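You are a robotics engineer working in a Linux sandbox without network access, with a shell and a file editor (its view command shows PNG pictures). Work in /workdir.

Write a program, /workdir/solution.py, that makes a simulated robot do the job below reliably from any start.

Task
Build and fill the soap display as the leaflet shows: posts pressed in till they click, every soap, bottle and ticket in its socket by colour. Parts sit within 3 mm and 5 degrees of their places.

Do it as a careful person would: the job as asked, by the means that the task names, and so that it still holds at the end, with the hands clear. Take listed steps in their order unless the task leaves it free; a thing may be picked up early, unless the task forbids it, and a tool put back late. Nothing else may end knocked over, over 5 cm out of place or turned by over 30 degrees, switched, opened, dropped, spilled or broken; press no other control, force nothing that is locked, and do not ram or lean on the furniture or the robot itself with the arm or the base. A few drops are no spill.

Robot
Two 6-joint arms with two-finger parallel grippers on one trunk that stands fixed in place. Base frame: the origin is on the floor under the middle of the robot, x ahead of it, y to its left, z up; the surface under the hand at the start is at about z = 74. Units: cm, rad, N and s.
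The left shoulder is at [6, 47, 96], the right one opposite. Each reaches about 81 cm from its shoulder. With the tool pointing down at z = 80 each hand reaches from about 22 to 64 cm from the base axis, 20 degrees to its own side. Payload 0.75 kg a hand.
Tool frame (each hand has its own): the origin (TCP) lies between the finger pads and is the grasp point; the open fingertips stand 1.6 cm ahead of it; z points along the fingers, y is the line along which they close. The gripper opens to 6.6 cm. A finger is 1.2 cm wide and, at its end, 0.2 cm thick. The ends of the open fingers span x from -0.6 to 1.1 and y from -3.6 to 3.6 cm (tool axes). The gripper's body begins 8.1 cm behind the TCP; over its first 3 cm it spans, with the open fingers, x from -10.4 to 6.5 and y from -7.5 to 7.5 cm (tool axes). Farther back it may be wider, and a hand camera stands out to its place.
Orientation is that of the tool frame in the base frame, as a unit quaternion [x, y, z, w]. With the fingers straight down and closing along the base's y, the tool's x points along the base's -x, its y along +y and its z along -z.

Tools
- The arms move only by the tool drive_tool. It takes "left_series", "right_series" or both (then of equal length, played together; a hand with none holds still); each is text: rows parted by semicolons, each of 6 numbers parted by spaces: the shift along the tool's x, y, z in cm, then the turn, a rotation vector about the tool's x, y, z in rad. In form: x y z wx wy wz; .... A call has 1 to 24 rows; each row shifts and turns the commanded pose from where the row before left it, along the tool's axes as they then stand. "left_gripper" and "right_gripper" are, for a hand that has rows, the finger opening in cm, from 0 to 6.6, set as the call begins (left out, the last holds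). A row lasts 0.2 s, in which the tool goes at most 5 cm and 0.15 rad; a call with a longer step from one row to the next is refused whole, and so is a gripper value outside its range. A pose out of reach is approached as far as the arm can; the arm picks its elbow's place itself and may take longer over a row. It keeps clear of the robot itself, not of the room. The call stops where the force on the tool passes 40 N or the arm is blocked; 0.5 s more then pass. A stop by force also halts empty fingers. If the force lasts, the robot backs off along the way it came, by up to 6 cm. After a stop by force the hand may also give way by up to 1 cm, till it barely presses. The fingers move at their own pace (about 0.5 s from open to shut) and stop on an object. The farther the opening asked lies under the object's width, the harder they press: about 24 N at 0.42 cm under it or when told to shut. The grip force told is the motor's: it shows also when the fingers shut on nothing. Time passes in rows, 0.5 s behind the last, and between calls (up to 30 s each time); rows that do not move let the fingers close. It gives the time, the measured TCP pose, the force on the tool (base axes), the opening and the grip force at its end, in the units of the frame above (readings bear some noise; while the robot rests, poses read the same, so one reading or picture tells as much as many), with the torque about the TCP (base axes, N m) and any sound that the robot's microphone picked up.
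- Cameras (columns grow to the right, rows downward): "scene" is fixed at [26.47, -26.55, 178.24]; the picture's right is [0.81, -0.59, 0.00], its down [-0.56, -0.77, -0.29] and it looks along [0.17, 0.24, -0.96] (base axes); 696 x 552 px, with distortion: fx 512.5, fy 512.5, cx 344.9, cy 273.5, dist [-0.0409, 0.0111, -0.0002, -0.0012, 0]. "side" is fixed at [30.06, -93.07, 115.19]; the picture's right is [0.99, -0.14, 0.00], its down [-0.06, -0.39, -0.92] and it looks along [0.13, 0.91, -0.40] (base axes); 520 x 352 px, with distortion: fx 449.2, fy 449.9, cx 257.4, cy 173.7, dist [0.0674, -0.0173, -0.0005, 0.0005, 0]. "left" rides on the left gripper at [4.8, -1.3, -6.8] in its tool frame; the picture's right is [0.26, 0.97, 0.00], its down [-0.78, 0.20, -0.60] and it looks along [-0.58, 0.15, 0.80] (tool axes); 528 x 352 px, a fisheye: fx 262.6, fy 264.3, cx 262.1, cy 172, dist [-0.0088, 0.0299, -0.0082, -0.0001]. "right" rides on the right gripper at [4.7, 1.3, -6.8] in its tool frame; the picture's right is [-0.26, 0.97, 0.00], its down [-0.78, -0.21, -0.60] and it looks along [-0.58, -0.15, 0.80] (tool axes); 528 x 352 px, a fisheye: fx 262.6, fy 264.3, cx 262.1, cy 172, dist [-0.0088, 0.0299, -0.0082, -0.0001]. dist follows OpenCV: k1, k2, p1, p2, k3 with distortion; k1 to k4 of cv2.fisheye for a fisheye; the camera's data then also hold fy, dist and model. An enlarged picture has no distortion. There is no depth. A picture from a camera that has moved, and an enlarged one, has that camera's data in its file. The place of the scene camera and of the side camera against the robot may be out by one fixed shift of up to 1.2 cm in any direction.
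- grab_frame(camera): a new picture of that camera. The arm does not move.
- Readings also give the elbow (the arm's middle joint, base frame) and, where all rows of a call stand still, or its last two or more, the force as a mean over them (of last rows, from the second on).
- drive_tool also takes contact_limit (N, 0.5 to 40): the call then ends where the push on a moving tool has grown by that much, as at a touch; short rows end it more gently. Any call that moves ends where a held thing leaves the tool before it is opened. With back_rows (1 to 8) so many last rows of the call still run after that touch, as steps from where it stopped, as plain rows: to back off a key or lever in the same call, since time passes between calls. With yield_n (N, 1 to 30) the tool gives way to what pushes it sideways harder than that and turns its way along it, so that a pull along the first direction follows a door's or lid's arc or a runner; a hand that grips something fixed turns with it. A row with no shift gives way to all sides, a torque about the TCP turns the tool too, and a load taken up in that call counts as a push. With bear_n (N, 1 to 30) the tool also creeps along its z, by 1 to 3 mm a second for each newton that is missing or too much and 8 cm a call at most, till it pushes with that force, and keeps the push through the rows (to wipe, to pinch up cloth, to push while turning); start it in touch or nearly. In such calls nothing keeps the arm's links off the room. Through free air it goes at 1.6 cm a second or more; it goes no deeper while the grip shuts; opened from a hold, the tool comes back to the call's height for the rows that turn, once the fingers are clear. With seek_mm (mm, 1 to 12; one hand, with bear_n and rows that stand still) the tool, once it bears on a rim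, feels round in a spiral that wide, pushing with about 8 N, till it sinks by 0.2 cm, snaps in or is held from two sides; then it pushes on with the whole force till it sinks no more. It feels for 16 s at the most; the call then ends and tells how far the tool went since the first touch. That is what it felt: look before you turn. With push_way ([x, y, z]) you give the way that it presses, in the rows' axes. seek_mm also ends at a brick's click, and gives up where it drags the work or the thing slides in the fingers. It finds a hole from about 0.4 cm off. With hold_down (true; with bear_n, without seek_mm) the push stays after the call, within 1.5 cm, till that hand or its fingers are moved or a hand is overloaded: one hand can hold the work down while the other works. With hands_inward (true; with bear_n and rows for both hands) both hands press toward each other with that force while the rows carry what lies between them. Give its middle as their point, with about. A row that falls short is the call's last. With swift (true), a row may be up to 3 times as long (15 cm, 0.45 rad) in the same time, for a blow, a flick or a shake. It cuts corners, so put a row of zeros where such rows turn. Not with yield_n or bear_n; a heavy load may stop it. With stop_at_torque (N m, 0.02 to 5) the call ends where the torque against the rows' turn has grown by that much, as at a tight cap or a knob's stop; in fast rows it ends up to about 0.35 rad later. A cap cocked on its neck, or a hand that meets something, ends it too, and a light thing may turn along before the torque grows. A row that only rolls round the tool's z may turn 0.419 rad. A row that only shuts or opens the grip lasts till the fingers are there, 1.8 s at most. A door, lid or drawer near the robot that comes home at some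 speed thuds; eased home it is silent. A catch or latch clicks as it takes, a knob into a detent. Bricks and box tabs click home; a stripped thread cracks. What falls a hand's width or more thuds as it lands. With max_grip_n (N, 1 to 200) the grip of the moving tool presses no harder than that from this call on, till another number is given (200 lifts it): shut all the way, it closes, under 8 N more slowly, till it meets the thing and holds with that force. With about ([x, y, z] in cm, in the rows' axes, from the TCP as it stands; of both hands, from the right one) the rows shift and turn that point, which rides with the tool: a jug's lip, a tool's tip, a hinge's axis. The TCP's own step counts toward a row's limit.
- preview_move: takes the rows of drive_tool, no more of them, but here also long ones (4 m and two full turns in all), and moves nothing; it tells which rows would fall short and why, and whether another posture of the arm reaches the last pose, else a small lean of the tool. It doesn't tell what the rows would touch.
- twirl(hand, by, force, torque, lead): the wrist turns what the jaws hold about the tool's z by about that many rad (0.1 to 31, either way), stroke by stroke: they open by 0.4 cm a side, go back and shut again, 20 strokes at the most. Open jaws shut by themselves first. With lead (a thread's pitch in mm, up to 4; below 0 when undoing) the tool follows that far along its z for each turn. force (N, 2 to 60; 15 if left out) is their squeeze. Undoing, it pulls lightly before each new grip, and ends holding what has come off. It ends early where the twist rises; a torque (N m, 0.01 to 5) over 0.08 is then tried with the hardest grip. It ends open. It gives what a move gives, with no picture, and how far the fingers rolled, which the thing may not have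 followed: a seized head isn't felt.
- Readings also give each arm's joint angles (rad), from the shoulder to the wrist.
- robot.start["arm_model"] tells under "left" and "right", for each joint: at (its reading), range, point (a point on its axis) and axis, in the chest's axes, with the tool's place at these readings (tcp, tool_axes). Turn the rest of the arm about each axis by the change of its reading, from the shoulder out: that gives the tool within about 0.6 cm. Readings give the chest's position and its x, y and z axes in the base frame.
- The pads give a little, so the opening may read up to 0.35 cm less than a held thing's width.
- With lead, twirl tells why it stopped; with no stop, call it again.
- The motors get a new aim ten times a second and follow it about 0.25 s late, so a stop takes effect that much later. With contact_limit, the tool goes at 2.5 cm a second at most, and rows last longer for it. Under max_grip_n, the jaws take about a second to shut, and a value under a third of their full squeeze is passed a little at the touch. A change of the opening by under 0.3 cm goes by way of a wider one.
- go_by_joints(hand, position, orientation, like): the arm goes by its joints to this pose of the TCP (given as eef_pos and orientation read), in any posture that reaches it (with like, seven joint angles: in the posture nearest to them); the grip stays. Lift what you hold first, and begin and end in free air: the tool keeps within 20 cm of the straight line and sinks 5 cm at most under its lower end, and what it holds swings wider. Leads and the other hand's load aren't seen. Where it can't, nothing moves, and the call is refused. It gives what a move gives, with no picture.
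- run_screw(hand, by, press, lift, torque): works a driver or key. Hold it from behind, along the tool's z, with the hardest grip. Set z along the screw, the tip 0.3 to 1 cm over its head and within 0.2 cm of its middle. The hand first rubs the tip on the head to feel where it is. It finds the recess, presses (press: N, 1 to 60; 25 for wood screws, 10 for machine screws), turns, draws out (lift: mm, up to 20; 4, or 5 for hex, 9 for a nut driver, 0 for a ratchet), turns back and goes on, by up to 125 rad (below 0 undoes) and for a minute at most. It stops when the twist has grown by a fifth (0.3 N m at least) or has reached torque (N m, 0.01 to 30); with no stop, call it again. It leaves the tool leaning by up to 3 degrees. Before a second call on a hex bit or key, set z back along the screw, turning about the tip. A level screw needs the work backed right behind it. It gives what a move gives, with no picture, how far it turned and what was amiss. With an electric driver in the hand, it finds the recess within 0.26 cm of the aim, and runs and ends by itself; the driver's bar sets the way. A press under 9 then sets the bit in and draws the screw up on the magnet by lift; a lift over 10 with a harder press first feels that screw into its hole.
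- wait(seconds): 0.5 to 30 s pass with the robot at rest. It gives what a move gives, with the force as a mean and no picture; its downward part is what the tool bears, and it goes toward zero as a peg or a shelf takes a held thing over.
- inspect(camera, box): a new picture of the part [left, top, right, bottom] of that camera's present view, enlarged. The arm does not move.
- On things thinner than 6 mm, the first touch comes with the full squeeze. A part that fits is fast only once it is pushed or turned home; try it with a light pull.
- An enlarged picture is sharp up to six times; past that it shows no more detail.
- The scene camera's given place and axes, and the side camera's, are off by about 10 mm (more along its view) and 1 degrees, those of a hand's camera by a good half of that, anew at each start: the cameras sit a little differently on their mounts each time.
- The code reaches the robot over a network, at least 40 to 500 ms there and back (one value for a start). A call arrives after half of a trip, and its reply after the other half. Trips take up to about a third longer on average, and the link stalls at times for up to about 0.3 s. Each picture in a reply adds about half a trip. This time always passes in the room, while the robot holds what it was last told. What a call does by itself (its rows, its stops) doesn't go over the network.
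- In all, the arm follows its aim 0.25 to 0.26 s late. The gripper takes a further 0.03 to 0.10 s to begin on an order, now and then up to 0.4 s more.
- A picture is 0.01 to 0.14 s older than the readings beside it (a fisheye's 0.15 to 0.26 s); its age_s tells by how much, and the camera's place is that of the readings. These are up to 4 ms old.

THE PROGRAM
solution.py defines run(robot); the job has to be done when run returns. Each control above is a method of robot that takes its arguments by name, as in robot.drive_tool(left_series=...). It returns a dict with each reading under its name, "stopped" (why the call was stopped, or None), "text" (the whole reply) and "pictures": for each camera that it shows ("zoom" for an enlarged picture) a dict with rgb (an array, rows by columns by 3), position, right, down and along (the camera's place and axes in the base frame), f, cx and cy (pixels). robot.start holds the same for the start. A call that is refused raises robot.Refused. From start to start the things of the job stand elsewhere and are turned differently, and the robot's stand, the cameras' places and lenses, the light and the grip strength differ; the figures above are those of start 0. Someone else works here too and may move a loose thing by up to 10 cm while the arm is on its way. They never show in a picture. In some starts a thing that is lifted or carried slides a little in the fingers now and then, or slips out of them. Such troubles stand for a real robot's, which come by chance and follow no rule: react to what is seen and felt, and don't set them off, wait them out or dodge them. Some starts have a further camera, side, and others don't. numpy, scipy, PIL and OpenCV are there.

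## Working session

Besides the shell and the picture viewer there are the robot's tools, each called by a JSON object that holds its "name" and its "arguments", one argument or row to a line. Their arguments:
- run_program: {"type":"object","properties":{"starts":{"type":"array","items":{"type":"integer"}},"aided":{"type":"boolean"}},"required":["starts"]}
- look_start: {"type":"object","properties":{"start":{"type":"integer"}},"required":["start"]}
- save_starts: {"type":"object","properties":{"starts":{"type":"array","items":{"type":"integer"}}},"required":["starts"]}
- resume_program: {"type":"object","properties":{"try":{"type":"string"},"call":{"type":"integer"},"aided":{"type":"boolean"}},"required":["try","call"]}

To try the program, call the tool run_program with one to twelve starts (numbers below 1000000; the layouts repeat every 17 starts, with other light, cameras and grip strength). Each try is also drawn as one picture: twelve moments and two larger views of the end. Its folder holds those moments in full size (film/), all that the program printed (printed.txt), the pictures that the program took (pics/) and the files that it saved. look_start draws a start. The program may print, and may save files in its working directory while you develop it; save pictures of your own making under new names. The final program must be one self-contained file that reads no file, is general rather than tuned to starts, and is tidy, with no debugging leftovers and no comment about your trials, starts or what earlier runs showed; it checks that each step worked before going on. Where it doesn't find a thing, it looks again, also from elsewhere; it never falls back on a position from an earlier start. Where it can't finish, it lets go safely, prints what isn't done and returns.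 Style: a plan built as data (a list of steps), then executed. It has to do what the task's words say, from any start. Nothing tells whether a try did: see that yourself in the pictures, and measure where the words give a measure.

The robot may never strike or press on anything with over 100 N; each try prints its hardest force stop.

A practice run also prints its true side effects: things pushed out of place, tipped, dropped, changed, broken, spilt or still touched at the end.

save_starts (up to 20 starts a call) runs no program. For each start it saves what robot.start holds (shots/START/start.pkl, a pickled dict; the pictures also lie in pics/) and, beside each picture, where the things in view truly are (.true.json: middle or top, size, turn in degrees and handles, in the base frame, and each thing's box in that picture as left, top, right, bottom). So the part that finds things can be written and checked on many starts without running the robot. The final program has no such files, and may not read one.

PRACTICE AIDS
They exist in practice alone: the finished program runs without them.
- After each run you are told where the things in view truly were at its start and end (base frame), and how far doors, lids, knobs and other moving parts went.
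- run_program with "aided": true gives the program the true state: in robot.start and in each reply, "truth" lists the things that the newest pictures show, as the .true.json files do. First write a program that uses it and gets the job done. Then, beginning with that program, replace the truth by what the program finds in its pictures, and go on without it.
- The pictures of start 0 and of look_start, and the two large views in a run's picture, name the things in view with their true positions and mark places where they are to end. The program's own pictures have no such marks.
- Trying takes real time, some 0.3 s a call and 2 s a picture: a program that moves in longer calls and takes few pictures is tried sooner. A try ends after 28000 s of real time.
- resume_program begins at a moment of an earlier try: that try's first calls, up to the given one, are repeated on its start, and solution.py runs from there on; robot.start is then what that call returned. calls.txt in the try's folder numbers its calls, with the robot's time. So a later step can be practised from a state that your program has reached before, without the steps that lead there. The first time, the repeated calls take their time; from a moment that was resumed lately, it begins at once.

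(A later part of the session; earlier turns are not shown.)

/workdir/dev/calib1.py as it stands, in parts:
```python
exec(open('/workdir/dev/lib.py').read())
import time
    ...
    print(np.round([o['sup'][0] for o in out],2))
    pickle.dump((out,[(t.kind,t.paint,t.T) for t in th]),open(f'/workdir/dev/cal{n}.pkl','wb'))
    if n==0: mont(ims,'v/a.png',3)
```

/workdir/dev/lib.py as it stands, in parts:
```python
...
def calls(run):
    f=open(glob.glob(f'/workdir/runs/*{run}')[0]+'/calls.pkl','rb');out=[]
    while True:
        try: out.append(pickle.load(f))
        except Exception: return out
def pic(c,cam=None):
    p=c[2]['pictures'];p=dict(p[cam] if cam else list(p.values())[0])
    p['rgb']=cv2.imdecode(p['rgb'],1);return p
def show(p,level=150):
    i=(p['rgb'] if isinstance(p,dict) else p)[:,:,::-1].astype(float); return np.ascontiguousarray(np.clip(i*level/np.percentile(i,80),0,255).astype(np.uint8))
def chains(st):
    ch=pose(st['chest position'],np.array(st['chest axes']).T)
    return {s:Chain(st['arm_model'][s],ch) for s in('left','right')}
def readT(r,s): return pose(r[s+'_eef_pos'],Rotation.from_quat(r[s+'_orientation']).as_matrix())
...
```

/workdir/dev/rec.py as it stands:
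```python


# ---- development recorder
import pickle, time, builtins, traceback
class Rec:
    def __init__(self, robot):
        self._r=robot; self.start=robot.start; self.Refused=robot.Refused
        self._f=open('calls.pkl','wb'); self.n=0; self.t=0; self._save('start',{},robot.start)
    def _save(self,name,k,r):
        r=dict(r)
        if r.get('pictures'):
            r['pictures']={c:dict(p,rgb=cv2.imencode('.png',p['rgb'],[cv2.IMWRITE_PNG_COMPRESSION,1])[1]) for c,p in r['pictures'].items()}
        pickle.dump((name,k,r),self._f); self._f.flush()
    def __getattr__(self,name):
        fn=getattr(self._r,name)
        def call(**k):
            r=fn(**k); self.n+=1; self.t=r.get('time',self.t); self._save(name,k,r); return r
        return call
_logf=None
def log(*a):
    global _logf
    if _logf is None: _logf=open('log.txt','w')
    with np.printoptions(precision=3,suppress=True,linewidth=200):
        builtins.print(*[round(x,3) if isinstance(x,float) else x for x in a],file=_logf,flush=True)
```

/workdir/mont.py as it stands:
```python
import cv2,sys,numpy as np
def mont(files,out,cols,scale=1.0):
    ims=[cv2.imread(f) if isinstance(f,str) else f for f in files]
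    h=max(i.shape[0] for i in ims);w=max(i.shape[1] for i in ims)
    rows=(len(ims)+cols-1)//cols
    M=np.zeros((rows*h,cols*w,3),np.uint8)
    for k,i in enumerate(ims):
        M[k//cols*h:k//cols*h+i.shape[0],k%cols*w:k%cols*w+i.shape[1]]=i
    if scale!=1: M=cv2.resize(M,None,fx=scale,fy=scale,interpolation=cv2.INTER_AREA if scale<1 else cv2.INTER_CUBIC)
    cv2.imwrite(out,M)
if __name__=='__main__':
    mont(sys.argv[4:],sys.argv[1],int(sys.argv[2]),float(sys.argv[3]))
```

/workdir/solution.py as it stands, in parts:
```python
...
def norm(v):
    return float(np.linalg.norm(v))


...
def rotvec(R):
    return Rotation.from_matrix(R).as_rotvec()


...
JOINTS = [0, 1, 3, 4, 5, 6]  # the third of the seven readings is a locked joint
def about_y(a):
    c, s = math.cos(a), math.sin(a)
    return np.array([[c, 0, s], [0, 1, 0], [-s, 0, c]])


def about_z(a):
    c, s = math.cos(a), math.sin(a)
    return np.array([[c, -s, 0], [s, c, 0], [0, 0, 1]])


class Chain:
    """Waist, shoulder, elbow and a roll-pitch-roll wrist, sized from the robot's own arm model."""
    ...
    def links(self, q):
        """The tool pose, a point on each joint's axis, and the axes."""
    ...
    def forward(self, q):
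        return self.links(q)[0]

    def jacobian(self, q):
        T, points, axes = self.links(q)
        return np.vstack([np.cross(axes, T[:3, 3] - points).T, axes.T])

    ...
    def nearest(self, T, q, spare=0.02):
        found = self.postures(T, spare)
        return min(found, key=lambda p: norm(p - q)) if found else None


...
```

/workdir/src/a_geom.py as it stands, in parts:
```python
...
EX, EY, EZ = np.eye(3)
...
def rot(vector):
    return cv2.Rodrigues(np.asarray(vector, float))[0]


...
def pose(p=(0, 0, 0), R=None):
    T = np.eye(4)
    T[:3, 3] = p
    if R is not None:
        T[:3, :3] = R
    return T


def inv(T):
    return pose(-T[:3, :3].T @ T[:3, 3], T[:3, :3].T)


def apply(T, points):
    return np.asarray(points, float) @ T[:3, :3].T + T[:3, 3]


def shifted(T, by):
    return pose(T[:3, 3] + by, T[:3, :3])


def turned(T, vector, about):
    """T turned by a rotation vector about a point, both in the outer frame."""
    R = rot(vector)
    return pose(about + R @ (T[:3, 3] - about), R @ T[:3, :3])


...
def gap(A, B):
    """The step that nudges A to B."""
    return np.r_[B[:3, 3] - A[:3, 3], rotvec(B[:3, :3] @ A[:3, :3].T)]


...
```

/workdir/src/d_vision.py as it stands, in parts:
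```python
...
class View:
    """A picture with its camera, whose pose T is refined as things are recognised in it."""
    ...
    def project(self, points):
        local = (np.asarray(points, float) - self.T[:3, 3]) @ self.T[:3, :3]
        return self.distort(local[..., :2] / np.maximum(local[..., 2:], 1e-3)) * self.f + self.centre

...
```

View /workdir/v/a.png

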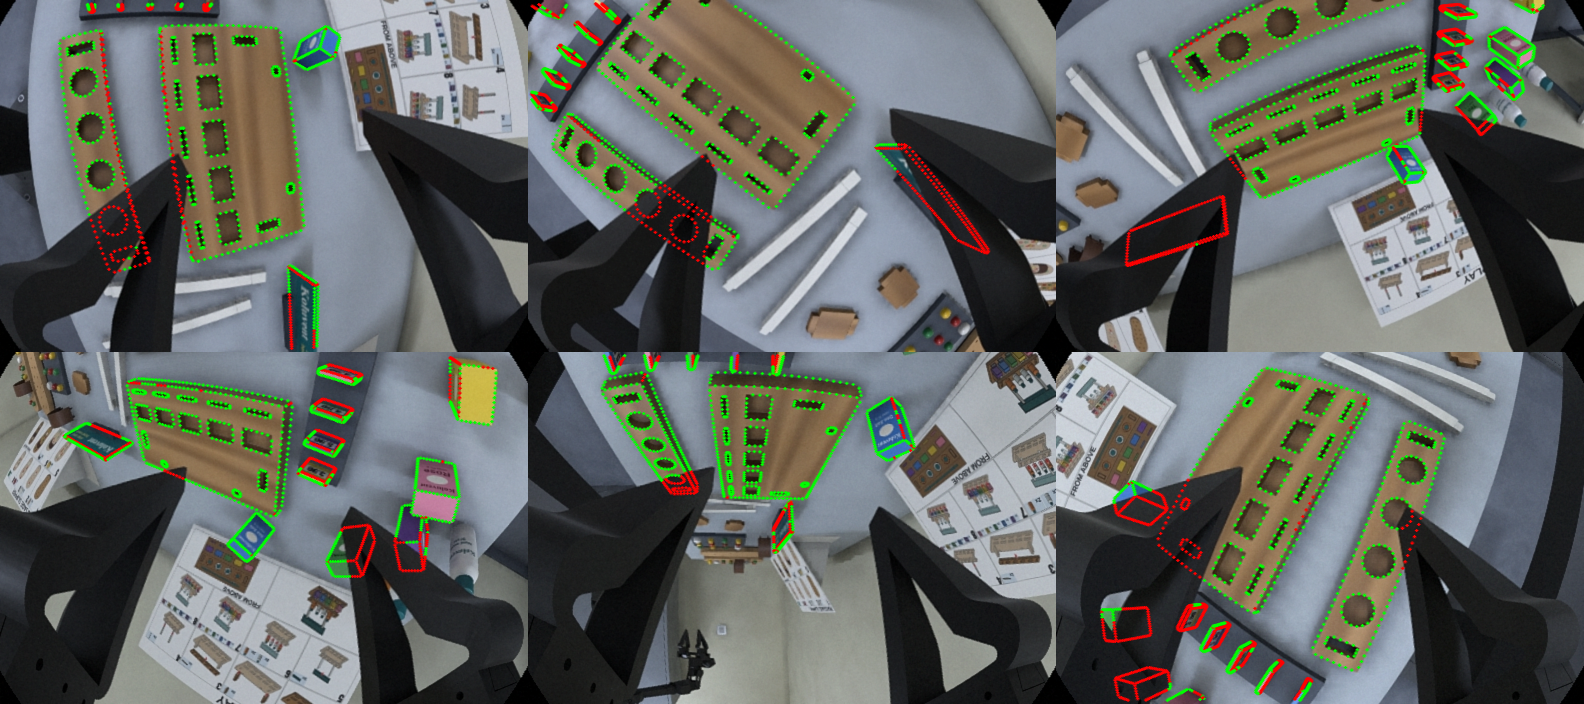

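```bash
cd /workdir; cat > dev/calib2.py <<'E'
exec(open('/workdir/dev/lib.py').read())
from scipy.optimize import least_squares
def grav(ch,q):
    T,P,A=ch.links(q)
    ms=[(.8,(P[1]+2*P[2])/3,2),(.8,(P[2]+P[3])/2,3),(.9,apply(T,[-1.5,0,-12]),6)]
    return np.array([sum(m*9.81*np.cross(c-P[j],-EZ)@A[j]/100 for m,c,k in ms if j<k) for j in range(6)])
for n in [0,7,16]:
  out,_=pickle.load(open(f'/workdir/dev/cal{n}.pkl','rb'));CH=chains(pickle.load(open(f'/workdir/shots/{n}/start.pkl','rb')))
  for s in CH:
    ch=CH[s];O=[o for o in out if o['s']==s];prev=np.array([-.9,0,1.5,0,1.5,0])
    for o in O:
        o['q']=ch.nearest(o['read'],o['q']);o['g']=grav(ch,o['q']);o['dir']=np.sign(o['q']-prev);prev=o['q']
    O=[o for o in O if o['sup'][0]>.45]
    def res(x,use):
        x=x*use;r=[]
        for o in O:
            g=o['g'];dq=x[:6]+x[6:12]*g+x[12:18]*np.tanh(g/.02)+x[30:36]*o['dir']
            T=ch.forward(o['q']+dq)@inv(ch.forward(o['q']))@o['T0']@pose(x[18:21],rot(x[21:24]))
            T=shifted(turned(T,x[27:30],ch.shoulder),x[24:27])
            r.append(gap(T,o['T'])/[.1,.1,.1,.004,.004,.004])
        return np.r_[np.ravel(r),x/np.r_[[.04]*6,[.03]*6,[.02]*6,[.5]*3,[.01]*3,[.5]*3,[.01]*3,[.01]*6]]
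    for name,use in [('off+cam',[1,0,0,1,0,0]),('+flex',[1,1,0,1,0,0]),('+lash',[1,1,1,1,0,0]),('+dir',[1,1,1,1,0,1]),('+base',[1,1,1,1,1,1])]:
        u=np.repeat(use,6);r=least_squares(res,np.zeros(36),args=(u,),loss='soft_l1');e=r.fun[:-36].reshape(-1,6)*[.1,.1,.1,.004*57.3,.004*57.3,.004*57.3]
        print(n,s,name,(1.48*np.median(abs(e),0)).round(2),end=' | ' if name!='+base' else '\n')
    print((r.x.reshape(6,6)).round(3).tolist())
E
OMP_NUM_THREADS=1 python3 dev/calib2.py
```

```text
0 left off+cam [0.03 0.03 0.02 0.05 0.06 0.04] | 0 left +flex [0.03 0.03 0.02 0.06 0.06 0.04] | 0 left +lash [0.03 0.03 0.02 0.06 0.06 0.04] | 0 left +dir [0.02 0.03 0.02 0.06 0.07 0.05] | 0 left +base [0.03 0.04 0.03 0.04 0.06 0.03]
[[0.0, -0.0, 0.003, 0.0, -0.011, -0.038], [-0.0, 0.0, -0.0, 0.0, 0.001, -0.001], [-0.0, -0.0, 0.001, -0.001, -0.0, -0.0], [-0.142, -0.31, -0.716, -0.005, -0.002, 0.001], [-0.067, -0.049, 0.103, -0.001, -0.001, -0.0], [0.0, 0.0, 0.0, 0.0, 0.0, 0.0]]
0 right off+cam [0.12 0.13 0.11 0.35 0.38 0.44] | 0 right +flex [0.11 0.15 0.11 0.28 0.29 0.33] | 0 right +lash [0.1  0.16 0.11 0.3  0.33 0.33] | 0 right +dir [0.1  0.14 0.1  0.31 0.37 0.38] | 0 right +base [0.05 0.03 0.03 0.06 0.08 0.03]
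[[0.023, 0.009, -0.009, -0.076, -0.006, 0.04], [0.0, 0.0, 0.0, 0.0, -0.002, 0.0], [-0.0, 0.002, -0.002, -0.0, 0.0, 0.0], [-0.388, -0.233, 0.401, 0.005, 0.007, 0.011], [-0.488, 0.379, -0.025, -0.003, -0.007, 0.001], [-0.0, 0.0, 0.0, -0.0, 0.0, 0.0]]
7 left off+cam [0.06 0.03 0.08 0.08 0.12 0.04] | 7 left +flex [0.06 0.04 0.08 0.08 0.1  0.05] | 7 left +lash [0.06 0.04 0.08 0.07 0.1  0.06] | 7 left +dir [0.06 0.04 0.08 0.06 0.09 0.05] | 7 left +base [0.05 0.03 0.04 0.06 0.07 0.03]
[[0.008, -0.005, 0.004, -0.026, -0.009, 0.001], [-0.0, -0.0, -0.0, -0.001, -0.001, 0.003], [0.0, -0.001, 0.001, 0.001, -0.0, -0.0], [-0.561, -0.054, -1.512, 0.003, 0.006, 0.005], [-0.022, -0.132, 0.021, -0.0, 0.004, -0.0], [0.0, -0.0, -0.0, 0.0, -0.0, -0.0]]
7 right off+cam [0.19 0.23 0.09 0.35 0.42 0.37] | 7 right +flex [0.17 0.22 0.04 0.28 0.36 0.37] | 7 right +lash [0.17 0.21 0.05 0.25 0.34 0.33] | 7 right +dir [0.14 0.22 0.04 0.26 0.32 0.37] | 7 right +base [0.03 0.03 0.04 0.07 0.06 0.06]
[[0.013, -0.0, -0.005, -0.047, -0.032, -0.0], [-0.0, 0.0, 0.0, 0.001, -0.002, -0.001], [-0.0, -0.0, -0.001, -0.001, 0.0, 0.001], [0.812, 0.378, 0.307, -0.0, -0.01, -0.008], [-0.906, 0.222, -0.041, -0.003, -0.0, 0.001], [0.0, -0.0, 0.0, 0.0, -0.0, -0.0]]
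16 left off+cam [0.16 0.21 0.11 0.57 0.43 0.28] | 16 left +flex [0.13 0.21 0.07 0.73 0.23 0.25] | 16 left +lash [0.13 0.21 0.07 0.69 0.28 0.26] | 16 left +dir [0.13 0.2  0.07 0.65 0.26 0.2 ] | 16 left +base [0.03 0.03 0.04 0.07 0.06 0.03]
[[-0.0, 0.0, -0.006, 0.004, 0.064, -0.051], [0.0, 0.0, -0.001, 0.005, -0.003, 0.0], [-0.0, 0.0, -0.001, -0.0, 0.001, -0.0], [-0.15, -0.055, 0.073, -0.005, 0.001, 0.003], [1.019, 0.043, 0.051, -0.001, 0.01, 0.0], [-0.0, 0.0, 0.0, 0.0, 0.0, 0.0]]
16 right off+cam [0.11 0.13 0.12 0.1  0.32 0.04] | 16 right +flex [0.11 0.1  0.09 0.15 0.17 0.07] | 16 right +lash [0.11 0.1  0.09 0.13 0.12 0.04] | 16 right +dir [0.12 0.13 0.1  0.14 0.12 0.05] | 16 right +base [0.07 0.04 0.04 0.05 0.08 0.04]
[[0.018, -0.004, -0.006, -0.062, -0.021, 0.087], [-0.0, 0.0, -0.0, 0.003, 0.001, -0.001], [-0.0, -0.001, -0.001, -0.001, -0.0, 0.001], [0.036, -0.26, -0.424, -0.001, 0.004, 0.007], [-0.563, 0.259, 0.087, -0.003, 0.012, 0.001], [0.0, -0.0, 0.0, 0.0, -0.0, 0.0]]
```

```bash
cd /workdir; cat > dev/exp_head.py <<'E'
class X:
    def __init__(s,robot):
        s.r=Rec(robot);st=s.st=robot.start
        ch=pose(st['chest position'],np.array(st['chest axes']).T)
        s.C={h:Chain(st['arm_model'][h],ch) for h in('left','right')};s.cmd={}
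    def go(s,h,q):
        T=s.C[h].forward(q)
        r=s.r.go_by_joints(hand=h,position=T[:3,3].tolist(),orientation=Rotation.from_matrix(T[:3,:3]).as_quat().tolist(),like=[float(v) for v in np.insert(np.array(q,float),2,0)])
        s.cmd[h]=T;return r
    def q(s,r,h):
        T=pose(r[h+'_eef_pos'],Rotation.from_quat(r[h+'_orientation']).as_matrix());q=np.array(r[h+'_joint angles'])[JOINTS]
        W=np.r_[[1/.006]*3,[1/.0006]*3];J=s.C[h].jacobian(q)*W[:,None]
        return q+np.linalg.solve(J.T@J+np.eye(6)/.0004**2,J.T@(W*gap(s.C[h].forward(q),T)))
    def drive(s,h,qs,**k):
        rows=[]
        for q in qs:
            T=q if np.shape(q)==(4,4) else s.C[h].forward(q);D=inv(s.cmd[h])@T;s.cmd[h]=T
            rows.append(' '.join('%.6f'%v for v in [*D[:3,3],*rotvec(D[:3,:3])]))
        return s.r.drive_tool(**{h+'_series':';'.join(rows)},**k)
    def zoom(s,cam,c,rad):
        v=View(s.r.grab_frame(camera=cam)['pictures'][cam]) if cam!='scene' else View(s.st['pictures'][cam])
        u=v.project(c);h=v.f[0]*rad/norm(c-v.T[:3,3])
        return s.r.inspect(camera=cam,box=[int(x) for x in np.clip([*(u-h),*(u+h)],0,[*v.size,*v.size])])
E
cat > /tmp/e.py <<'E'
def run(robot):
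    x=X(robot);h='right';C=x.C[h]
    x.go('left',[-.9,0,1.5,0,1.5,0])
    def rep(tag,r,q): log(tag,round(r['time'],1),(x.q(r,h)-q)*1000,'cm',np.array(r[h+'_eef_pos'])-C.forward(q)[:3,3],r[h+'_ft_force'],r['stopped'])
    for q in [np.array([.6,.2,1.7,.3,1.1,.5]),np.array([.7,.8,.8,-.4,1.,.9])]:
        rep('go',x.go(h,q),q)
        rep('wait',x.r.wait(seconds=2),q)
        for sg in (1,-1):
            d=sg*.05
            rep('ramp',x.drive(h,[q+d*k/3 for k in (1,2,3)]),q+d)
            rep('wait',x.r.wait(seconds=1),q+d)
            rep('wait',x.r.wait(seconds=4),q+d)
            rep('back',x.drive(h,[q+d*k/3 for k in (2,1,0)]),q)
            rep('wait',x.r.wait(seconds=1),q)
            rep('dither',x.drive(h,[q+sg*(-1)**k*.024*(1-k/8)*np.array([1,1,-1,1,1,1]) for k in range(9)]),q)
            rep('wait',x.r.wait(seconds=3),q)
        rep('far',x.drive(h,[q+np.array([-.06,-.03,-.03,0,0,0])*k for k in (1,2,3,4,5,4,3,2,1,0)]),q)
        rep('wait',x.r.wait(seconds=.5),q)
        rep('swift',x.drive(h,[q+np.array([-.15,-.03,-.03,0,0,0])*k for k in (1,2,3,4,3,2,1,0)],swift=True),q)
        rep('wait',x.r.wait(seconds=.5),q)
    B=np.array([38,-30,74.7])
    for c,yaw,tilt in [([47,-27,74.7],1.3,.0),([30,-26,74.7],1.,0),([35.2,-40.3,74.6],.3,.1),([35.2,-40.3,74.6],1.3,-.4)]:
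        R=about_z(yaw)@about_y(np.pi-tilt);T=pose(np.array(c)-R@[-5,0,13],R)
        q=C.nearest(T,q);x.go(h,q);x.r.wait(seconds=.5);x.zoom(h,np.array(c,float),5.5)
    for roll in (0,np.pi/2):
        R=about_z(.6)@about_y(np.pi/2)@about_z(roll);T=pose([58,-17,97],R)
        q=C.nearest(T,q);x.go(h,q);x.r.wait(seconds=.5);x.zoom('scene',apply(T,[-2,0,-11]),15)
        x.r.grab_frame(camera='side')
        if roll==0:
            x.drive(h,[q]*3,right_gripper=1.);x.zoom('scene',apply(T,[0,0,-5]),9);x.r.grab_frame(camera=h)
        else: x.zoom('scene',apply(T,[0,0,-5]),9)
E
cat src/*.py dev/rec.py dev/exp_head.py /tmp/e.py > solution.py
```

```text
(no output)
```

{"name": "run_program", "arguments": {
  "starts": [0],
  "aided": true
}}

```text
start 0: the program crashed; ended at 83 s after 38 calls; force stops 0; side effects: none; picture: runs/007_start0/film.png
truly, at the start (base frame, cm): display base middle [50.8, -6.7, 75.1], turned -87.0 degrees; shelf support middle [35.2, -40.3, 74.6], turned 117.0 degrees; shelf support middle [45.7, -45.1, 74.6], turned 84.0 degrees; bottle shelf middle [33.6, -6.9, 74.9], turned 97.0 degrees; header board middle [58.0, -38.0, 77.9], turned -90.0 degrees; pink soap box middle [43.2, 24.6, 77.3], turned -72.0 degrees; pink price ticket middle [36.7, 12.5, 76.1], turned -90.0 degrees; yellow soap box middle [33.3, 23.4, 77.3], turned 20.0 degrees; yellow price ticket middle [48.1, 12.5, 76.1], turned -90.0 degrees; green soap box middle [56.2, 20.0, 77.3], turned 130.0 degrees; green price ticket middle [40.5, 12.5, 76.1], turned -90.0 degrees; blue soap box middle [63.4, 5.3, 77.3], turned -116.0 degrees; blue price ticket middle [32.9, 12.5, 76.1], turned -90.0 degrees; purple soap box middle [49.8, 25.5, 77.3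], turned 37.0 degrees; purple price ticket middle [44.3, 12.5, 76.1], turned -90.0 degrees; orange hand wash bottle middle [62.4, 27.2, 78.6], turned 4.0 degrees
truly, at the end (base frame, cm): display base middle [50.8, -6.7, 75.1], turned -87.0 degrees; shelf support middle [35.2, -40.3, 74.6], turned 117.0 degrees; shelf support middle [45.7, -45.1, 74.6], turned 84.0 degrees; bottle shelf middle [33.6, -6.9, 74.9], turned 97.0 degrees; header board middle [58.0, -38.0, 77.9], turned -90.0 degrees; pink soap box middle [43.2, 24.6, 77.3], turned -72.0 degrees; pink price ticket middle [36.7, 12.5, 76.1], turned -90.0 degrees; yellow soap box middle [33.3, 23.4, 77.3], turned 20.0 degrees; yellow price ticket middle [48.1, 12.5, 76.1], turned -90.0 degrees; green soap box middle [56.2, 20.0, 77.3], turned 130.0 degrees; green price ticket middle [40.5, 12.5, 76.1], turned -90.0 degrees; blue soap box middle [63.4, 5.3, 77.3], turned -116.0 degrees; blue price ticket middle [32.9, 12.5, 76.1], turned -90.0 degrees; purple soap box middle [49.8, 25.5, 77.3], turned 37.0 degrees; purple price ticket middle [44.3, 12.5, 76.1], turned -90.0 degrees; orange hand wash bottle middle [62.4, 27.2, 78.6], turned 4.0 degrees
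Traceback (most recent call last):
  File "solution.py", line 554, in run
    rep('far',x.drive(h,[q+np.array([-.06,-.03,-.03,0,0,0])*k for k in (1,2,3,4,5,4,3,2,1,0)]),q)
              ~~~~~~~^^^^^^^^^^^^^^^^^^^^^^^^^^^^^^^^^^^^^^^^^^^^^^^^^^^^^^^^^^^^^^^^^^^^^^^^^
  File "solution.py", line 533, in drive
    return s.r.drive_tool(**{h+'_series':';'.join(rows)},**k)
           ~~~~~~~~~~~~~~^^^^^^^^^^^^^^^^^^^^^^^^^^^^^^^^^^^^
  File "solution.py", line 507, in call
    r=fn(**k); self.n+=1; self.t=r.get('time',self.t); self._save(name,k,r); return r
Refused: row 1 steps farther than a row can; nothing moved
```

```bash
cd /workdir; cat runs/007*/log.txt | sed -E 's/([0-9]\.[0-9])[0-9]{2}( .*cm)/\1\2/g' | tr -s ' '; cat > /tmp/a.py <<'E'
exec(open('/workdir/dev/lib.py').read())
C=calls('007_start0')
P=[pic(c) for c in C[1:] if c[0]=='inspect']
mont([show(p) for p in P[:4]],'v/a.png',4,.9)
E
python3 /tmp/a.py
```

```text
go 4.0 [ 1.5 23.064 -2.67 -4.81 12.452 4.219] cm [-0.188 -0.111 -0.966] [5.7, 3.2, 0.7] None
wait 6.6 [ 1.3 22.716 1.991 -2.138 4.644 0.583] cm [-0.178 -0.071 -1.066] [6.3, 4.4, 0.6] None
ramp 7.8 [ -5.9 2.986 6.322 -3.047 -5.152 -12.059] cm [ 0.12 -0.298 -0.318] [0.6, -0.4, 3.3] None
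wait 9.4 [ -6.3 3.145 8.068 -1.295 -4.734 -11.756] cm [ 0.07 -0.318 -0.358] [-0.5, 0.0, 2.5] None
wait 14.0 [ -5.7 4.117 9.786 -0.814 -4.24 -11.81 ] cm [-0.02 -0.338 -0.438] [0.6, -1.3, 2.1] None
back 15.2 [ 0.0 25.256 14.816 0.555 8.53 3.346] cm [-0.548 -0.331 -1.556] [1.7, 1.9, -3.8] None
wait 16.8 [-0.5 23.144 13.547 -0.286 4.498 3.184] cm [-0.408 -0.301 -1.426] [1.6, 2.4, -2.4] None
dither 19.1 [-0.8 18.253 6.776 -0.066 2.647 -3.871] cm [-0.198 -0.171 -1.006] [4.1, 4.0, -0.3] None
wait 22.7 [-1.2 17.98 7.208 0.088 2.854 -3.396] cm [-0.208 -0.191 -1.006] [3.6, 2.2, 0.4] None
ramp 23.9 [-0.8 28.468 13.903 6.549 9.03 1.987] cm [-0.442 -0.164 -1.789] [1.1, 0.5, -3.3] None
wait 25.5 [-0.7 27.569 12.033 6.437 9.072 2.125] cm [-0.402 -0.134 -1.679] [0.8, 1.2, -4.3] None
wait 30.1 [-1.7 26.187 9.575 7.214 9.002 0.527] cm [-0.322 -0.114 -1.529] [0.6, 2.0, -2.3] None
back 31.3 [ -8.3 7.123 -0.34 0.051 1.047 -10.939] cm [ 0.222 -0.281 -0.296] [0.3, 0.1, 2.5] None
wait 32.9 [ -7.7 7.634 0.485 0.034 1.628 -10.782] cm [ 0.172 -0.281 -0.346] [1.4, 0.1, 3.6] None
dither 35.3 [-2.55 15.8 6.718 -0.141 0.284 -2.53 ] cm [-0.108 -0.201 -0.896] [-2.5, -1.4, -0.3] None
wait 38.9 [-2.5 16.405 5.883 0.459 0.976 -2.529] cm [-0.108 -0.191 -0.896] [-1.6, -1.6, 0.1] None
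far 41.5 [ 3.0 2.693 4.025 -1.95 0.334 -0.283] cm [-0.178 -0.001 -0.256] [1.4, 0.5, 2.2] None
wait 42.5 [ 3.8 4.54 5.122 -3.118 -0.565 1.247] cm [-0.198 -0.001 -0.376] [0.0, -0.9, 3.3] None
swift 44.7 [ 0.0 -8.38 18.044 0.476 -2.872 -7.32 ] cm [-0.378 -0.251 -0.196] [0.6, 0.6, 3.2] None
wait 45.8 [ 0.5 -5.171 19.433 0.279 -3.731 -5.932] cm [-0.418 -0.261 -0.376] [-0.3, -0.3, 2.5] None
go 47.6 [-3.5 15.97 7.662 8.877 11.209 -9.735] cm [-0.194 -0.341 -1.515] [-11.3, -11.5, -1.2] None
wait 50.2 [-3.2 18.08 2.732 7.137 11.766 -9.501] cm [-0.134 -0.301 -1.455] [-9.9, -10.1, -0.9] None
ramp 51.4 [-2.3 15.346 -4.083 4.347 1.179 -7.612] cm [ 0.015 -0.096 -0.861] [-1.5, -2.2, 1.2] None
wait 53.0 [-2.2 15.741 -1.381 4.598 1.287 -5.954] cm [-0.045 -0.136 -0.991] [0.3, 0.9, 2.7] None
wait 57.6 [-1.6 17.723 -1.614 2.952 4.068 -5.81 ] cm [-0.075 -0.166 -1.121] [-4.0, -5.0, 1.3] None
back 58.8 [ 4.5 43.303 18.936 6.799 6.698 9.172] cm [-0.634 -0.041 -3.705] [1.9, 2.7, -3.2] None
wait 60.4 [ 3.9 39.588 19.303 5.395 -1.285 7.933] cm [-0.514 0.029 -3.395] [8.5, 8.8, -2.3] None
dither 62.8 [ 1.1 34.395 8.076 3.52 6.988 1.145] cm [-0.294 -0.121 -2.675] [-0.1, 1.5, -2.1] None
wait 66.4 [ 1.1 33.866 6.571 2.154 7.434 1.334] cm [-0.274 -0.131 -2.575] [1.2, 1.4, -2.0] None
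ramp 67.6 [ 1.7 40.567 19.998 4.919 7.901 5.01 ] cm [-0.252 0. -3.694] [3.1, 3.0, -3.3] None
wait 69.2 [ 1.6 38.782 20.087 -0.155 5.251 5.402] cm [-0.182 -0.03 -3.514] [2.0, 1.4, -3.0] None
wait 73.7 [ 2.05 36.9 18.032 -1.463 4.729 5.709] cm [-0.162 0. -3.294] [2.1, 2.9, -2.6] None
back 74.9 [ 0.07 9.5 8.213 -5.118 -1.38 -2.503] cm [-0.054 -0.131 -0.915] [0.4, 0.2, 3.3] None
wait 76.5 [ 0.4 10.511 8.609 -4.971 -1.577 -2.307] cm [-0.074 -0.111 -0.995] [0.4, 0.2, 2.2] None
dither 78.9 [-1.4 19.74 7.874 5.937 0.261 -1.008] cm [-0.124 -0.111 -1.655] [4.2, 3.6, 1.8] None
wait 82.5 [-1.5 20.057 8.271 5.984 0.357 -0.951] cm [-0.134 -0.121 -1.695] [1.0, 1.7, 1.1] NoneTraceback (most recent call last):
  File "/tmp/a.py", line 4, in <module>
    mont([show(p) for p in P[:4]],'v/a.png',4,.9)
    ~~~~^^^^^^^^^^^^^^^^^^^^^^^^^^^^^^^^^^^^^^^^^
  File "/workdir/mont.py", line 4, in mont
    h=max(i.shape[0] for i in ims);w=max(i.shape[1] for i in ims)
ValueError: max() iterable argument is empty
```

View /workdir/v/a.png

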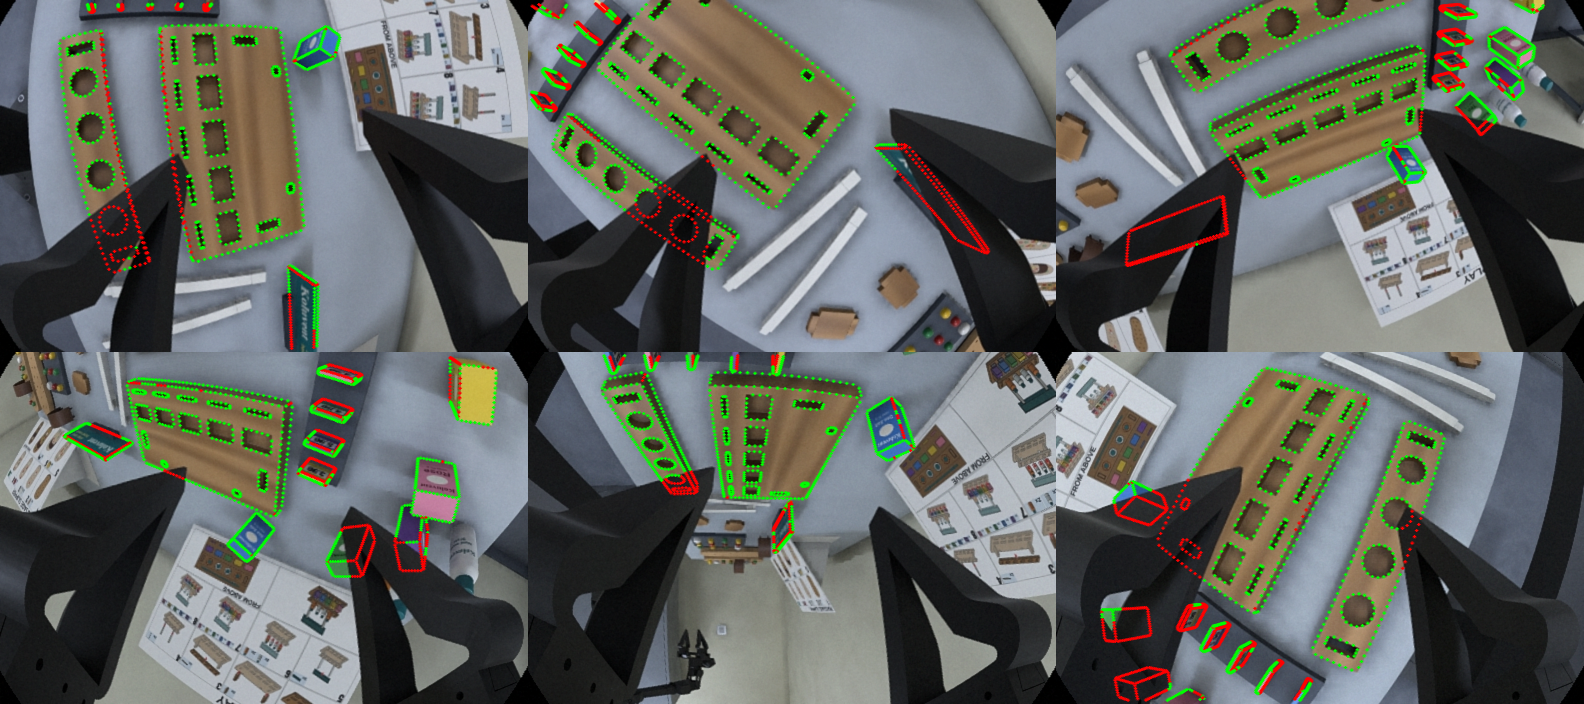

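```bash
cd /workdir; cat >> dev/lib.py <<'E'
def readq(ch,r,h):
    T=readT(r,h);q=np.array(r[h+'_joint angles'])[JOINTS]
    W=np.r_[[1/.006]*3,[1/.0006]*3];J=ch.jacobian(q)*W[:,None]
    return q+np.linalg.solve(J.T@J+np.eye(6)/.0004**2,J.T@(W*gap(ch.forward(q),T)))
E
cat > dev/fric.py <<'E'
exec(open('/workdir/dev/lib.py').read())
def gfe(ch,q):
    T,P,A=ch.links(q)
    ms=[(P[2],2),(P[3],3),(apply(T,[0,0,-10]),6),(apply(T,[-8,0,-10]),6)]
    return np.array([[9.81*np.cross(c-P[j],-EZ)@A[j]/100*(j<k) for c,k in ms] for j in range(6)])
def data(run):
    C=calls(run);CH=chains(C[0][2]);cmd={};out=[]
    for n,k,r in C[1:]:
        if n=='go_by_joints': h=k['hand'];cmd[h]=pose(k['position'],Rotation.from_quat(k['orientation']).as_matrix())
        elif n=='drive_tool':
            for row in k[h+'_series'].split(';'):
                v=np.array(row.split(),float);cmd[h]=cmd[h]@pose(v[:3],rot(v[3:]))
        if n=='wait':
            ch=CH[h];q=readq(ch,r,h);qc=ch.nearest(cmd[h],q)
            tau=ch.jacobian(q).T@np.r_[np.array(r.get(h+'_mean force',r[h+'_ft_force']))/100,r[h+'_torque']]
            out.append((h,q,q-qc,tau,gfe(ch,q)))
    return out
for run in ['007_start0','006_start0','006_start7','006_start16']:
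    D=data(run)
    for h in ('right','left'):
        d=[x for x in D if x[0]==h]
        if not d: continue
        print(run,h,len(d))
        for j in range(6):
            y=np.array([x[2][j] for x in d])*1000;A=np.array([[x[3][j],x[4][j]@[.9,.5,.7,.1],1] for x in d])
            c=np.linalg.solve(A.T@A+1e-5*np.eye(3),A.T@y);print('  j',j,c.round(1),'sd %.1f -> %.1f'%(y.std(),(y-A@c).std()),'tau %.2f'%A[:,0].std(),end='\n' if j%2 else '')
E
python3 dev/fric.py
```

```text
007_start0 right 20
  j 0 [ 2.5  0.  -0.9] sd 3.0 -> 2.9 tau 0.39  j 1 [ 7.1  2.7 -3.3] sd 12.3 -> 5.3 tau 1.31
  j 2 [ 0.3  3.6 -5.4] sd 6.6 -> 6.5 tau 1.21  j 3 [2.5 4.2 1.1] sd 3.5 -> 3.4 tau 0.18
  j 4 [ 2.  13.2 -0.4] sd 4.5 -> 3.7 tau 0.85  j 5 [  45.9 -226.5    1.3] sd 5.8 -> 3.5 tau 0.10
006_start0 right 30
  j 0 [ 0.8  0.  -1.2] sd 3.2 -> 3.2 tau 0.85  j 1 [ 3.5 -0.2 18.3] sd 11.3 -> 10.9 tau 0.90
  j 2 [ 2.9  3.7 -5.3] sd 7.6 -> 3.1 tau 2.39  j 3 [ 2.9 18.1  1.5] sd 7.1 -> 4.6 tau 0.27
  j 4 [-0.9  6.8  0.9] sd 3.4 -> 2.4 tau 1.81  j 5 [39.4  3.9 -2.2] sd 6.6 -> 5.1 tau 0.11
006_start0 left 30
  j 0 [ 0.9  0.  -0.4] sd 3.9 -> 3.7 tau 1.02  j 1 [ 1.  -4.3 53.4] sd 10.4 -> 9.2 tau 0.66
  j 2 [  2.4  12.5 -40.8] sd 8.4 -> 4.1 tau 2.61  j 3 [-2.  19.1  1.1] sd 7.4 -> 4.4 tau 0.26
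  j 4 [-0.2  4.6  1.7] sd 4.2 -> 4.1 tau 2.06  j 5 [43.1 37.1 -2.1] sd 6.2 -> 4.3 tau 0.10
006_start7 right 30
  j 0 [0.6 0.  0.4] sd 3.1 -> 3.1 tau 0.88  j 1 [ 4.9 -1.7 29.5] sd 11.1 -> 10.4 tau 0.77
  j 2 [ 2.8  3.6 -5.5] sd 7.6 -> 3.1 tau 2.39  j 3 [ 3.2 15.  -0.7] sd 7.0 -> 5.5 tau 0.23
  j 4 [-0.9  9.   0.9] sd 3.9 -> 2.9 tau 1.82  j 5 [46.3 40.3 -0.6] sd 7.1 -> 6.3 tau 0.07
006_start7 left 30
  j 0 [0.4 0.  1. ] sd 3.0 -> 3.0 tau 0.91  j 1 [-5.4  0.6 14. ] sd 9.3 -> 8.9 tau 0.53
  j 2 [ 2.4  4.1 -7.7] sd 6.7 -> 2.5 tau 2.51  j 3 [-0.7 14.6 -0.5] sd 5.2 -> 2.8 tau 0.24
  j 4 [-0.3  5.1  1.7] sd 2.9 -> 2.6 tau 1.88  j 5 [52.2 44.6  0.3] sd 6.1 -> 3.9 tau 0.09
006_start16 right 30
  j 0 [ 1.6  0.  -0.3] sd 4.2 -> 4.0 tau 0.83  j 1 [ 1.9 -0.6 18. ] sd 9.2 -> 9.1 tau 0.58
  j 2 [ 3.1  3.2 -1.7] sd 7.9 -> 3.1 tau 2.38  j 3 [ 3.9 14.   0.9] sd 6.2 -> 4.3 tau 0.27
  j 4 [-0.7  9.4 -0.7] sd 4.1 -> 3.2 tau 1.66  j 5 [ 49.3 -65.6  -0.5] sd 7.1 -> 4.8 tau 0.10
006_start16 left 30
  j 0 [ 0.4  0.  -0.1] sd 3.5 -> 3.4 tau 0.84  j 1 [-2.1 -5.4 62.2] sd 10.2 -> 8.2 tau 0.55
  j 2 [ 2.4  3.  -3.8] sd 7.0 -> 2.9 tau 2.60  j 3 [-0.7 18.6 -0.8] sd 6.1 -> 2.9 tau 0.25
  j 4 [-0.1 10.4  0.7] sd 3.3 -> 2.8 tau 1.99  j 5 [42.  10.6 -0. ] sd 5.7 -> 4.7 tau 0.08
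```

```bash
cd /workdir; cat > /tmp/e.py <<'E'
import os
def run(robot):
    x=X(robot);h='right';C=x.C[h]
    x.go('left',[-.9,0,1.5,0,1.5,0])
    if not os.getcwd().endswith('start0'):
        out=[]
        for q in [np.array([.6,.2,1.7,.3,1.1,.5]),np.array([.7,.7,.9,-.4,1.,.9])]:
            x.go(h,q);x.r.wait(seconds=1)
            for st in [3]*12+[0]*3+[-3]*16+[0]*3+[3]*14+[-20,0,20,0,-8,0,0,0]:
                q=q+st*.001*np.array([.6,1,1,1,1,1]);r=x.drive(h,[q]);out.append((q,x.q(r,h)))
        pickle.dump(out,open('stair.pkl','wb'));return
    q=np.array([.6,.2,1.7,.3,1.1,.5])
    for c,yaw,tilt in [([47,-27,74.7],1.3,.0),([30,-26,74.7],1.,0),([35.2,-40.3,74.6],.3,.1),([35.2,-40.3,74.6],1.3,-.4)]:
        R=about_z(yaw)@about_y(np.pi-tilt);T=pose(np.array(c)-R@[-5,0,13],R)
        q=C.nearest(T,q);x.go(h,q);x.r.wait(seconds=.5);x.zoom(h,np.array(c,float),5.5)
    for roll in (0,np.pi/2):
        R=about_z(.6)@about_y(np.pi/2)@about_z(roll);T=pose([58,-17,97],R)
        q=C.nearest(T,q);x.go(h,q);x.r.wait(seconds=.5);x.zoom('scene',apply(T,[-2,0,-11]),15)
        x.r.grab_frame(camera='side')
        if roll==0:
            x.drive(h,[q]*3,right_gripper=1.);x.zoom('scene',apply(T,[0,0,-5]),9);x.r.grab_frame(camera=h)
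        else: x.zoom('scene',apply(T,[0,0,-5]),9)
E
cat src/*.py dev/rec.py dev/exp_head.py /tmp/e.py > solution.py; python3 -c "import matplotlib"
```

```text
Traceback (most recent call last):
  File "<string>", line 1, in <module>
    import matplotlib
ModuleNotFoundError: No module named 'matplotlib'
```

{"name": "run_program", "arguments": {
  "starts": [0,7],
  "aided": true
}}

```text
start 0: the program ran to its end; ended at 25 s after 29 calls; force stops 0; side effects: none; picture: runs/008_start0/film.png
truly, at the start (base frame, cm): display base middle [50.8, -6.7, 75.1], turned -87.0 degrees; shelf support middle [35.2, -40.3, 74.6], turned 117.0 degrees; shelf support middle [45.7, -45.1, 74.6], turned 84.0 degrees; bottle shelf middle [33.6, -6.9, 74.9], turned 97.0 degrees; header board middle [58.0, -38.0, 77.9], turned -90.0 degrees; pink soap box middle [43.2, 24.6, 77.3], turned -72.0 degrees; pink price ticket middle [36.7, 12.5, 76.1], turned -90.0 degrees; yellow soap box middle [33.3, 23.4, 77.3], turned 20.0 degrees; yellow price ticket middle [48.1, 12.5, 76.1], turned -90.0 degrees; green soap box middle [56.2, 20.0, 77.3], turned 130.0 degrees; green price ticket middle [40.5, 12.5, 76.1], turned -90.0 degrees; blue soap box middle [63.4, 5.3, 77.3], turned -116.0 degrees; blue price ticket middle [32.9, 12.5, 76.1], turned -90.0 degrees; purple soap box middle [49.8, 25.5, 77.3], turned 37.0 degrees; purple price ticket middle [44.3, 12.5, 76.1], turned -90.0 degrees; orange hand wash bottle middle [62.4, 27.2, 78.6], turned 4.0 degrees
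truly, at the end (base frame, cm): display base middle [50.8, -6.7, 75.1], turned -87.0 degrees; shelf support middle [35.2, -40.3, 74.6], turned 117.0 degrees; shelf support middle [45.7, -45.1, 74.6], turned 84.0 degrees; bottle shelf middle [33.6, -6.9, 74.9], turned 97.0 degrees; header board middle [58.0, -38.0, 77.9], turned -90.0 degrees; pink soap box middle [43.2, 24.6, 77.3], turned -72.0 degrees; pink price ticket middle [36.7, 12.5, 76.1], turned -90.0 degrees; yellow soap box middle [33.3, 23.4, 77.3], turned 20.0 degrees; yellow price ticket middle [48.1, 12.5, 76.1], turned -90.0 degrees; green soap box middle [56.2, 20.0, 77.3], turned 130.0 degrees; green price ticket middle [40.5, 12.5, 76.1], turned -90.0 degrees; blue soap box middle [63.4, 5.3, 77.3], turned -116.0 degrees; blue price ticket middle [32.9, 12.5, 76.1], turned -90.0 degrees; purple soap box middle [49.8, 25.5, 77.3], turned 37.0 degrees; purple price ticket middle [44.3, 12.5, 76.1], turned -90.0 degrees; orange hand wash bottle middle [62.4, 27.2, 78.6], turned 4.0 degrees

start 7: the program ran to its end; ended at 100 s after 117 calls; force stops 0; side effects: none; picture: runs/008_start7/film.png
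truly, at the start (base frame, cm): display base middle [46.6, 9.0, 75.1], turned -95.0 degrees; shelf support middle [32.9, -31.5, 74.6], turned 112.0 degrees; shelf support middle [42.6, -30.2, 74.6], turned 98.0 degrees; bottle shelf middle [28.0, 3.9, 74.9], turned -91.0 degrees; header board middle [58.0, -23.0, 77.9], turned -90.0 degrees; pink soap box middle [52.8, 42.1, 77.3], turned -20.0 degrees; pink price ticket middle [36.7, 27.5, 76.1], turned -90.0 degrees; yellow soap box middle [28.9, 47.8, 77.3], turned -19.0 degrees; yellow price ticket middle [48.1, 27.5, 76.1], turned -90.0 degrees; green soap box middle [33.0, 35.3, 77.3], turned 153.0 degrees; green price ticket middle [40.5, 27.5, 76.1], turned -90.0 degrees; blue soap box middle [65.7, 19.6, 77.3], turned -139.0 degrees; blue price ticket middle [32.9, 27.5, 76.1], turned -90.0 degrees; purple soap box middle [30.0, 21.9, 77.3], turned -60.0 degrees; purple price ticket middle [44.3, 27.5, 76.1], turned -90.0 degrees; orange hand wash bottle middle [44.2, 47.5, 78.6], turned 0.0 degrees
truly, at the end (base frame, cm): display base middle [46.6, 9.0, 75.1], turned -95.0 degrees; shelf support middle [32.9, -31.5, 74.6], turned 112.0 degrees; shelf support middle [42.6, -30.2, 74.6], turned 98.0 degrees; bottle shelf middle [28.0, 3.9, 74.9], turned -91.0 degrees; header board middle [58.0, -23.0, 77.9], turned -90.0 degrees; pink soap box middle [52.8, 42.1, 77.3], turned -20.0 degrees; pink price ticket middle [36.7, 27.5, 76.1], turned -90.0 degrees; yellow soap box middle [28.9, 47.8, 77.3], turned -19.0 degrees; yellow price ticket middle [48.1, 27.5, 76.1], turned -90.0 degrees; green soap box middle [33.0, 35.3, 77.3], turned 153.0 degrees; green price ticket middle [40.5, 27.5, 76.1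], turned -90.0 degrees; blue soap box middle [65.7, 19.6, 77.3], turned -139.0 degrees; blue price ticket middle [32.9, 27.5, 76.1], turned -90.0 degrees; purple soap box middle [30.0, 21.9, 77.3], turned -60.0 degrees; purple price ticket middle [44.3, 27.5, 76.1], turned -90.0 degrees; orange hand wash bottle middle [44.2, 47.5, 78.6], turned 0.0 degrees
```

```bash
cd /workdir; cat > /tmp/a.py <<'E'
exec(open('/workdir/dev/lib.py').read())
C=calls('008_start0')
P=[pic(c) for c in C[1:] if c[0]=='inspect']
mont([show(p) for p in P[:4]],'v/a.png',4,.9)
o=np.array(pickle.load(open('runs/008_start7/stair.pkl','rb')));n=len(o)//2;I=[]
for k in range(2):
  for j in range(6):
    c,q=o[k*n:k*n+n,0,j]*1000,o[k*n:k*n+n,1,j]*1000;im=np.full((300,300,3),255,np.uint8);m=c.mean();off=np.round((q-c).mean())
    for g in range(-30,31,10): cv2.line(im,(0,150-g*5),(300,150-g*5),(220,220,220))
    for v,col in ((c-m,(255,0,0)),(q-m-off,(0,0,255))):
        for i,y in enumerate(v): cv2.circle(im,(5+i*5,int(150-y*5)),2,col,-1)
    cv2.putText(im,f'j{j} {off}',(200,290),0,.5,(0,0,0));I.append(im)
mont(I,'v/b.png',6)
E
python3 /tmp/a.py
```

```text
(no output)
```

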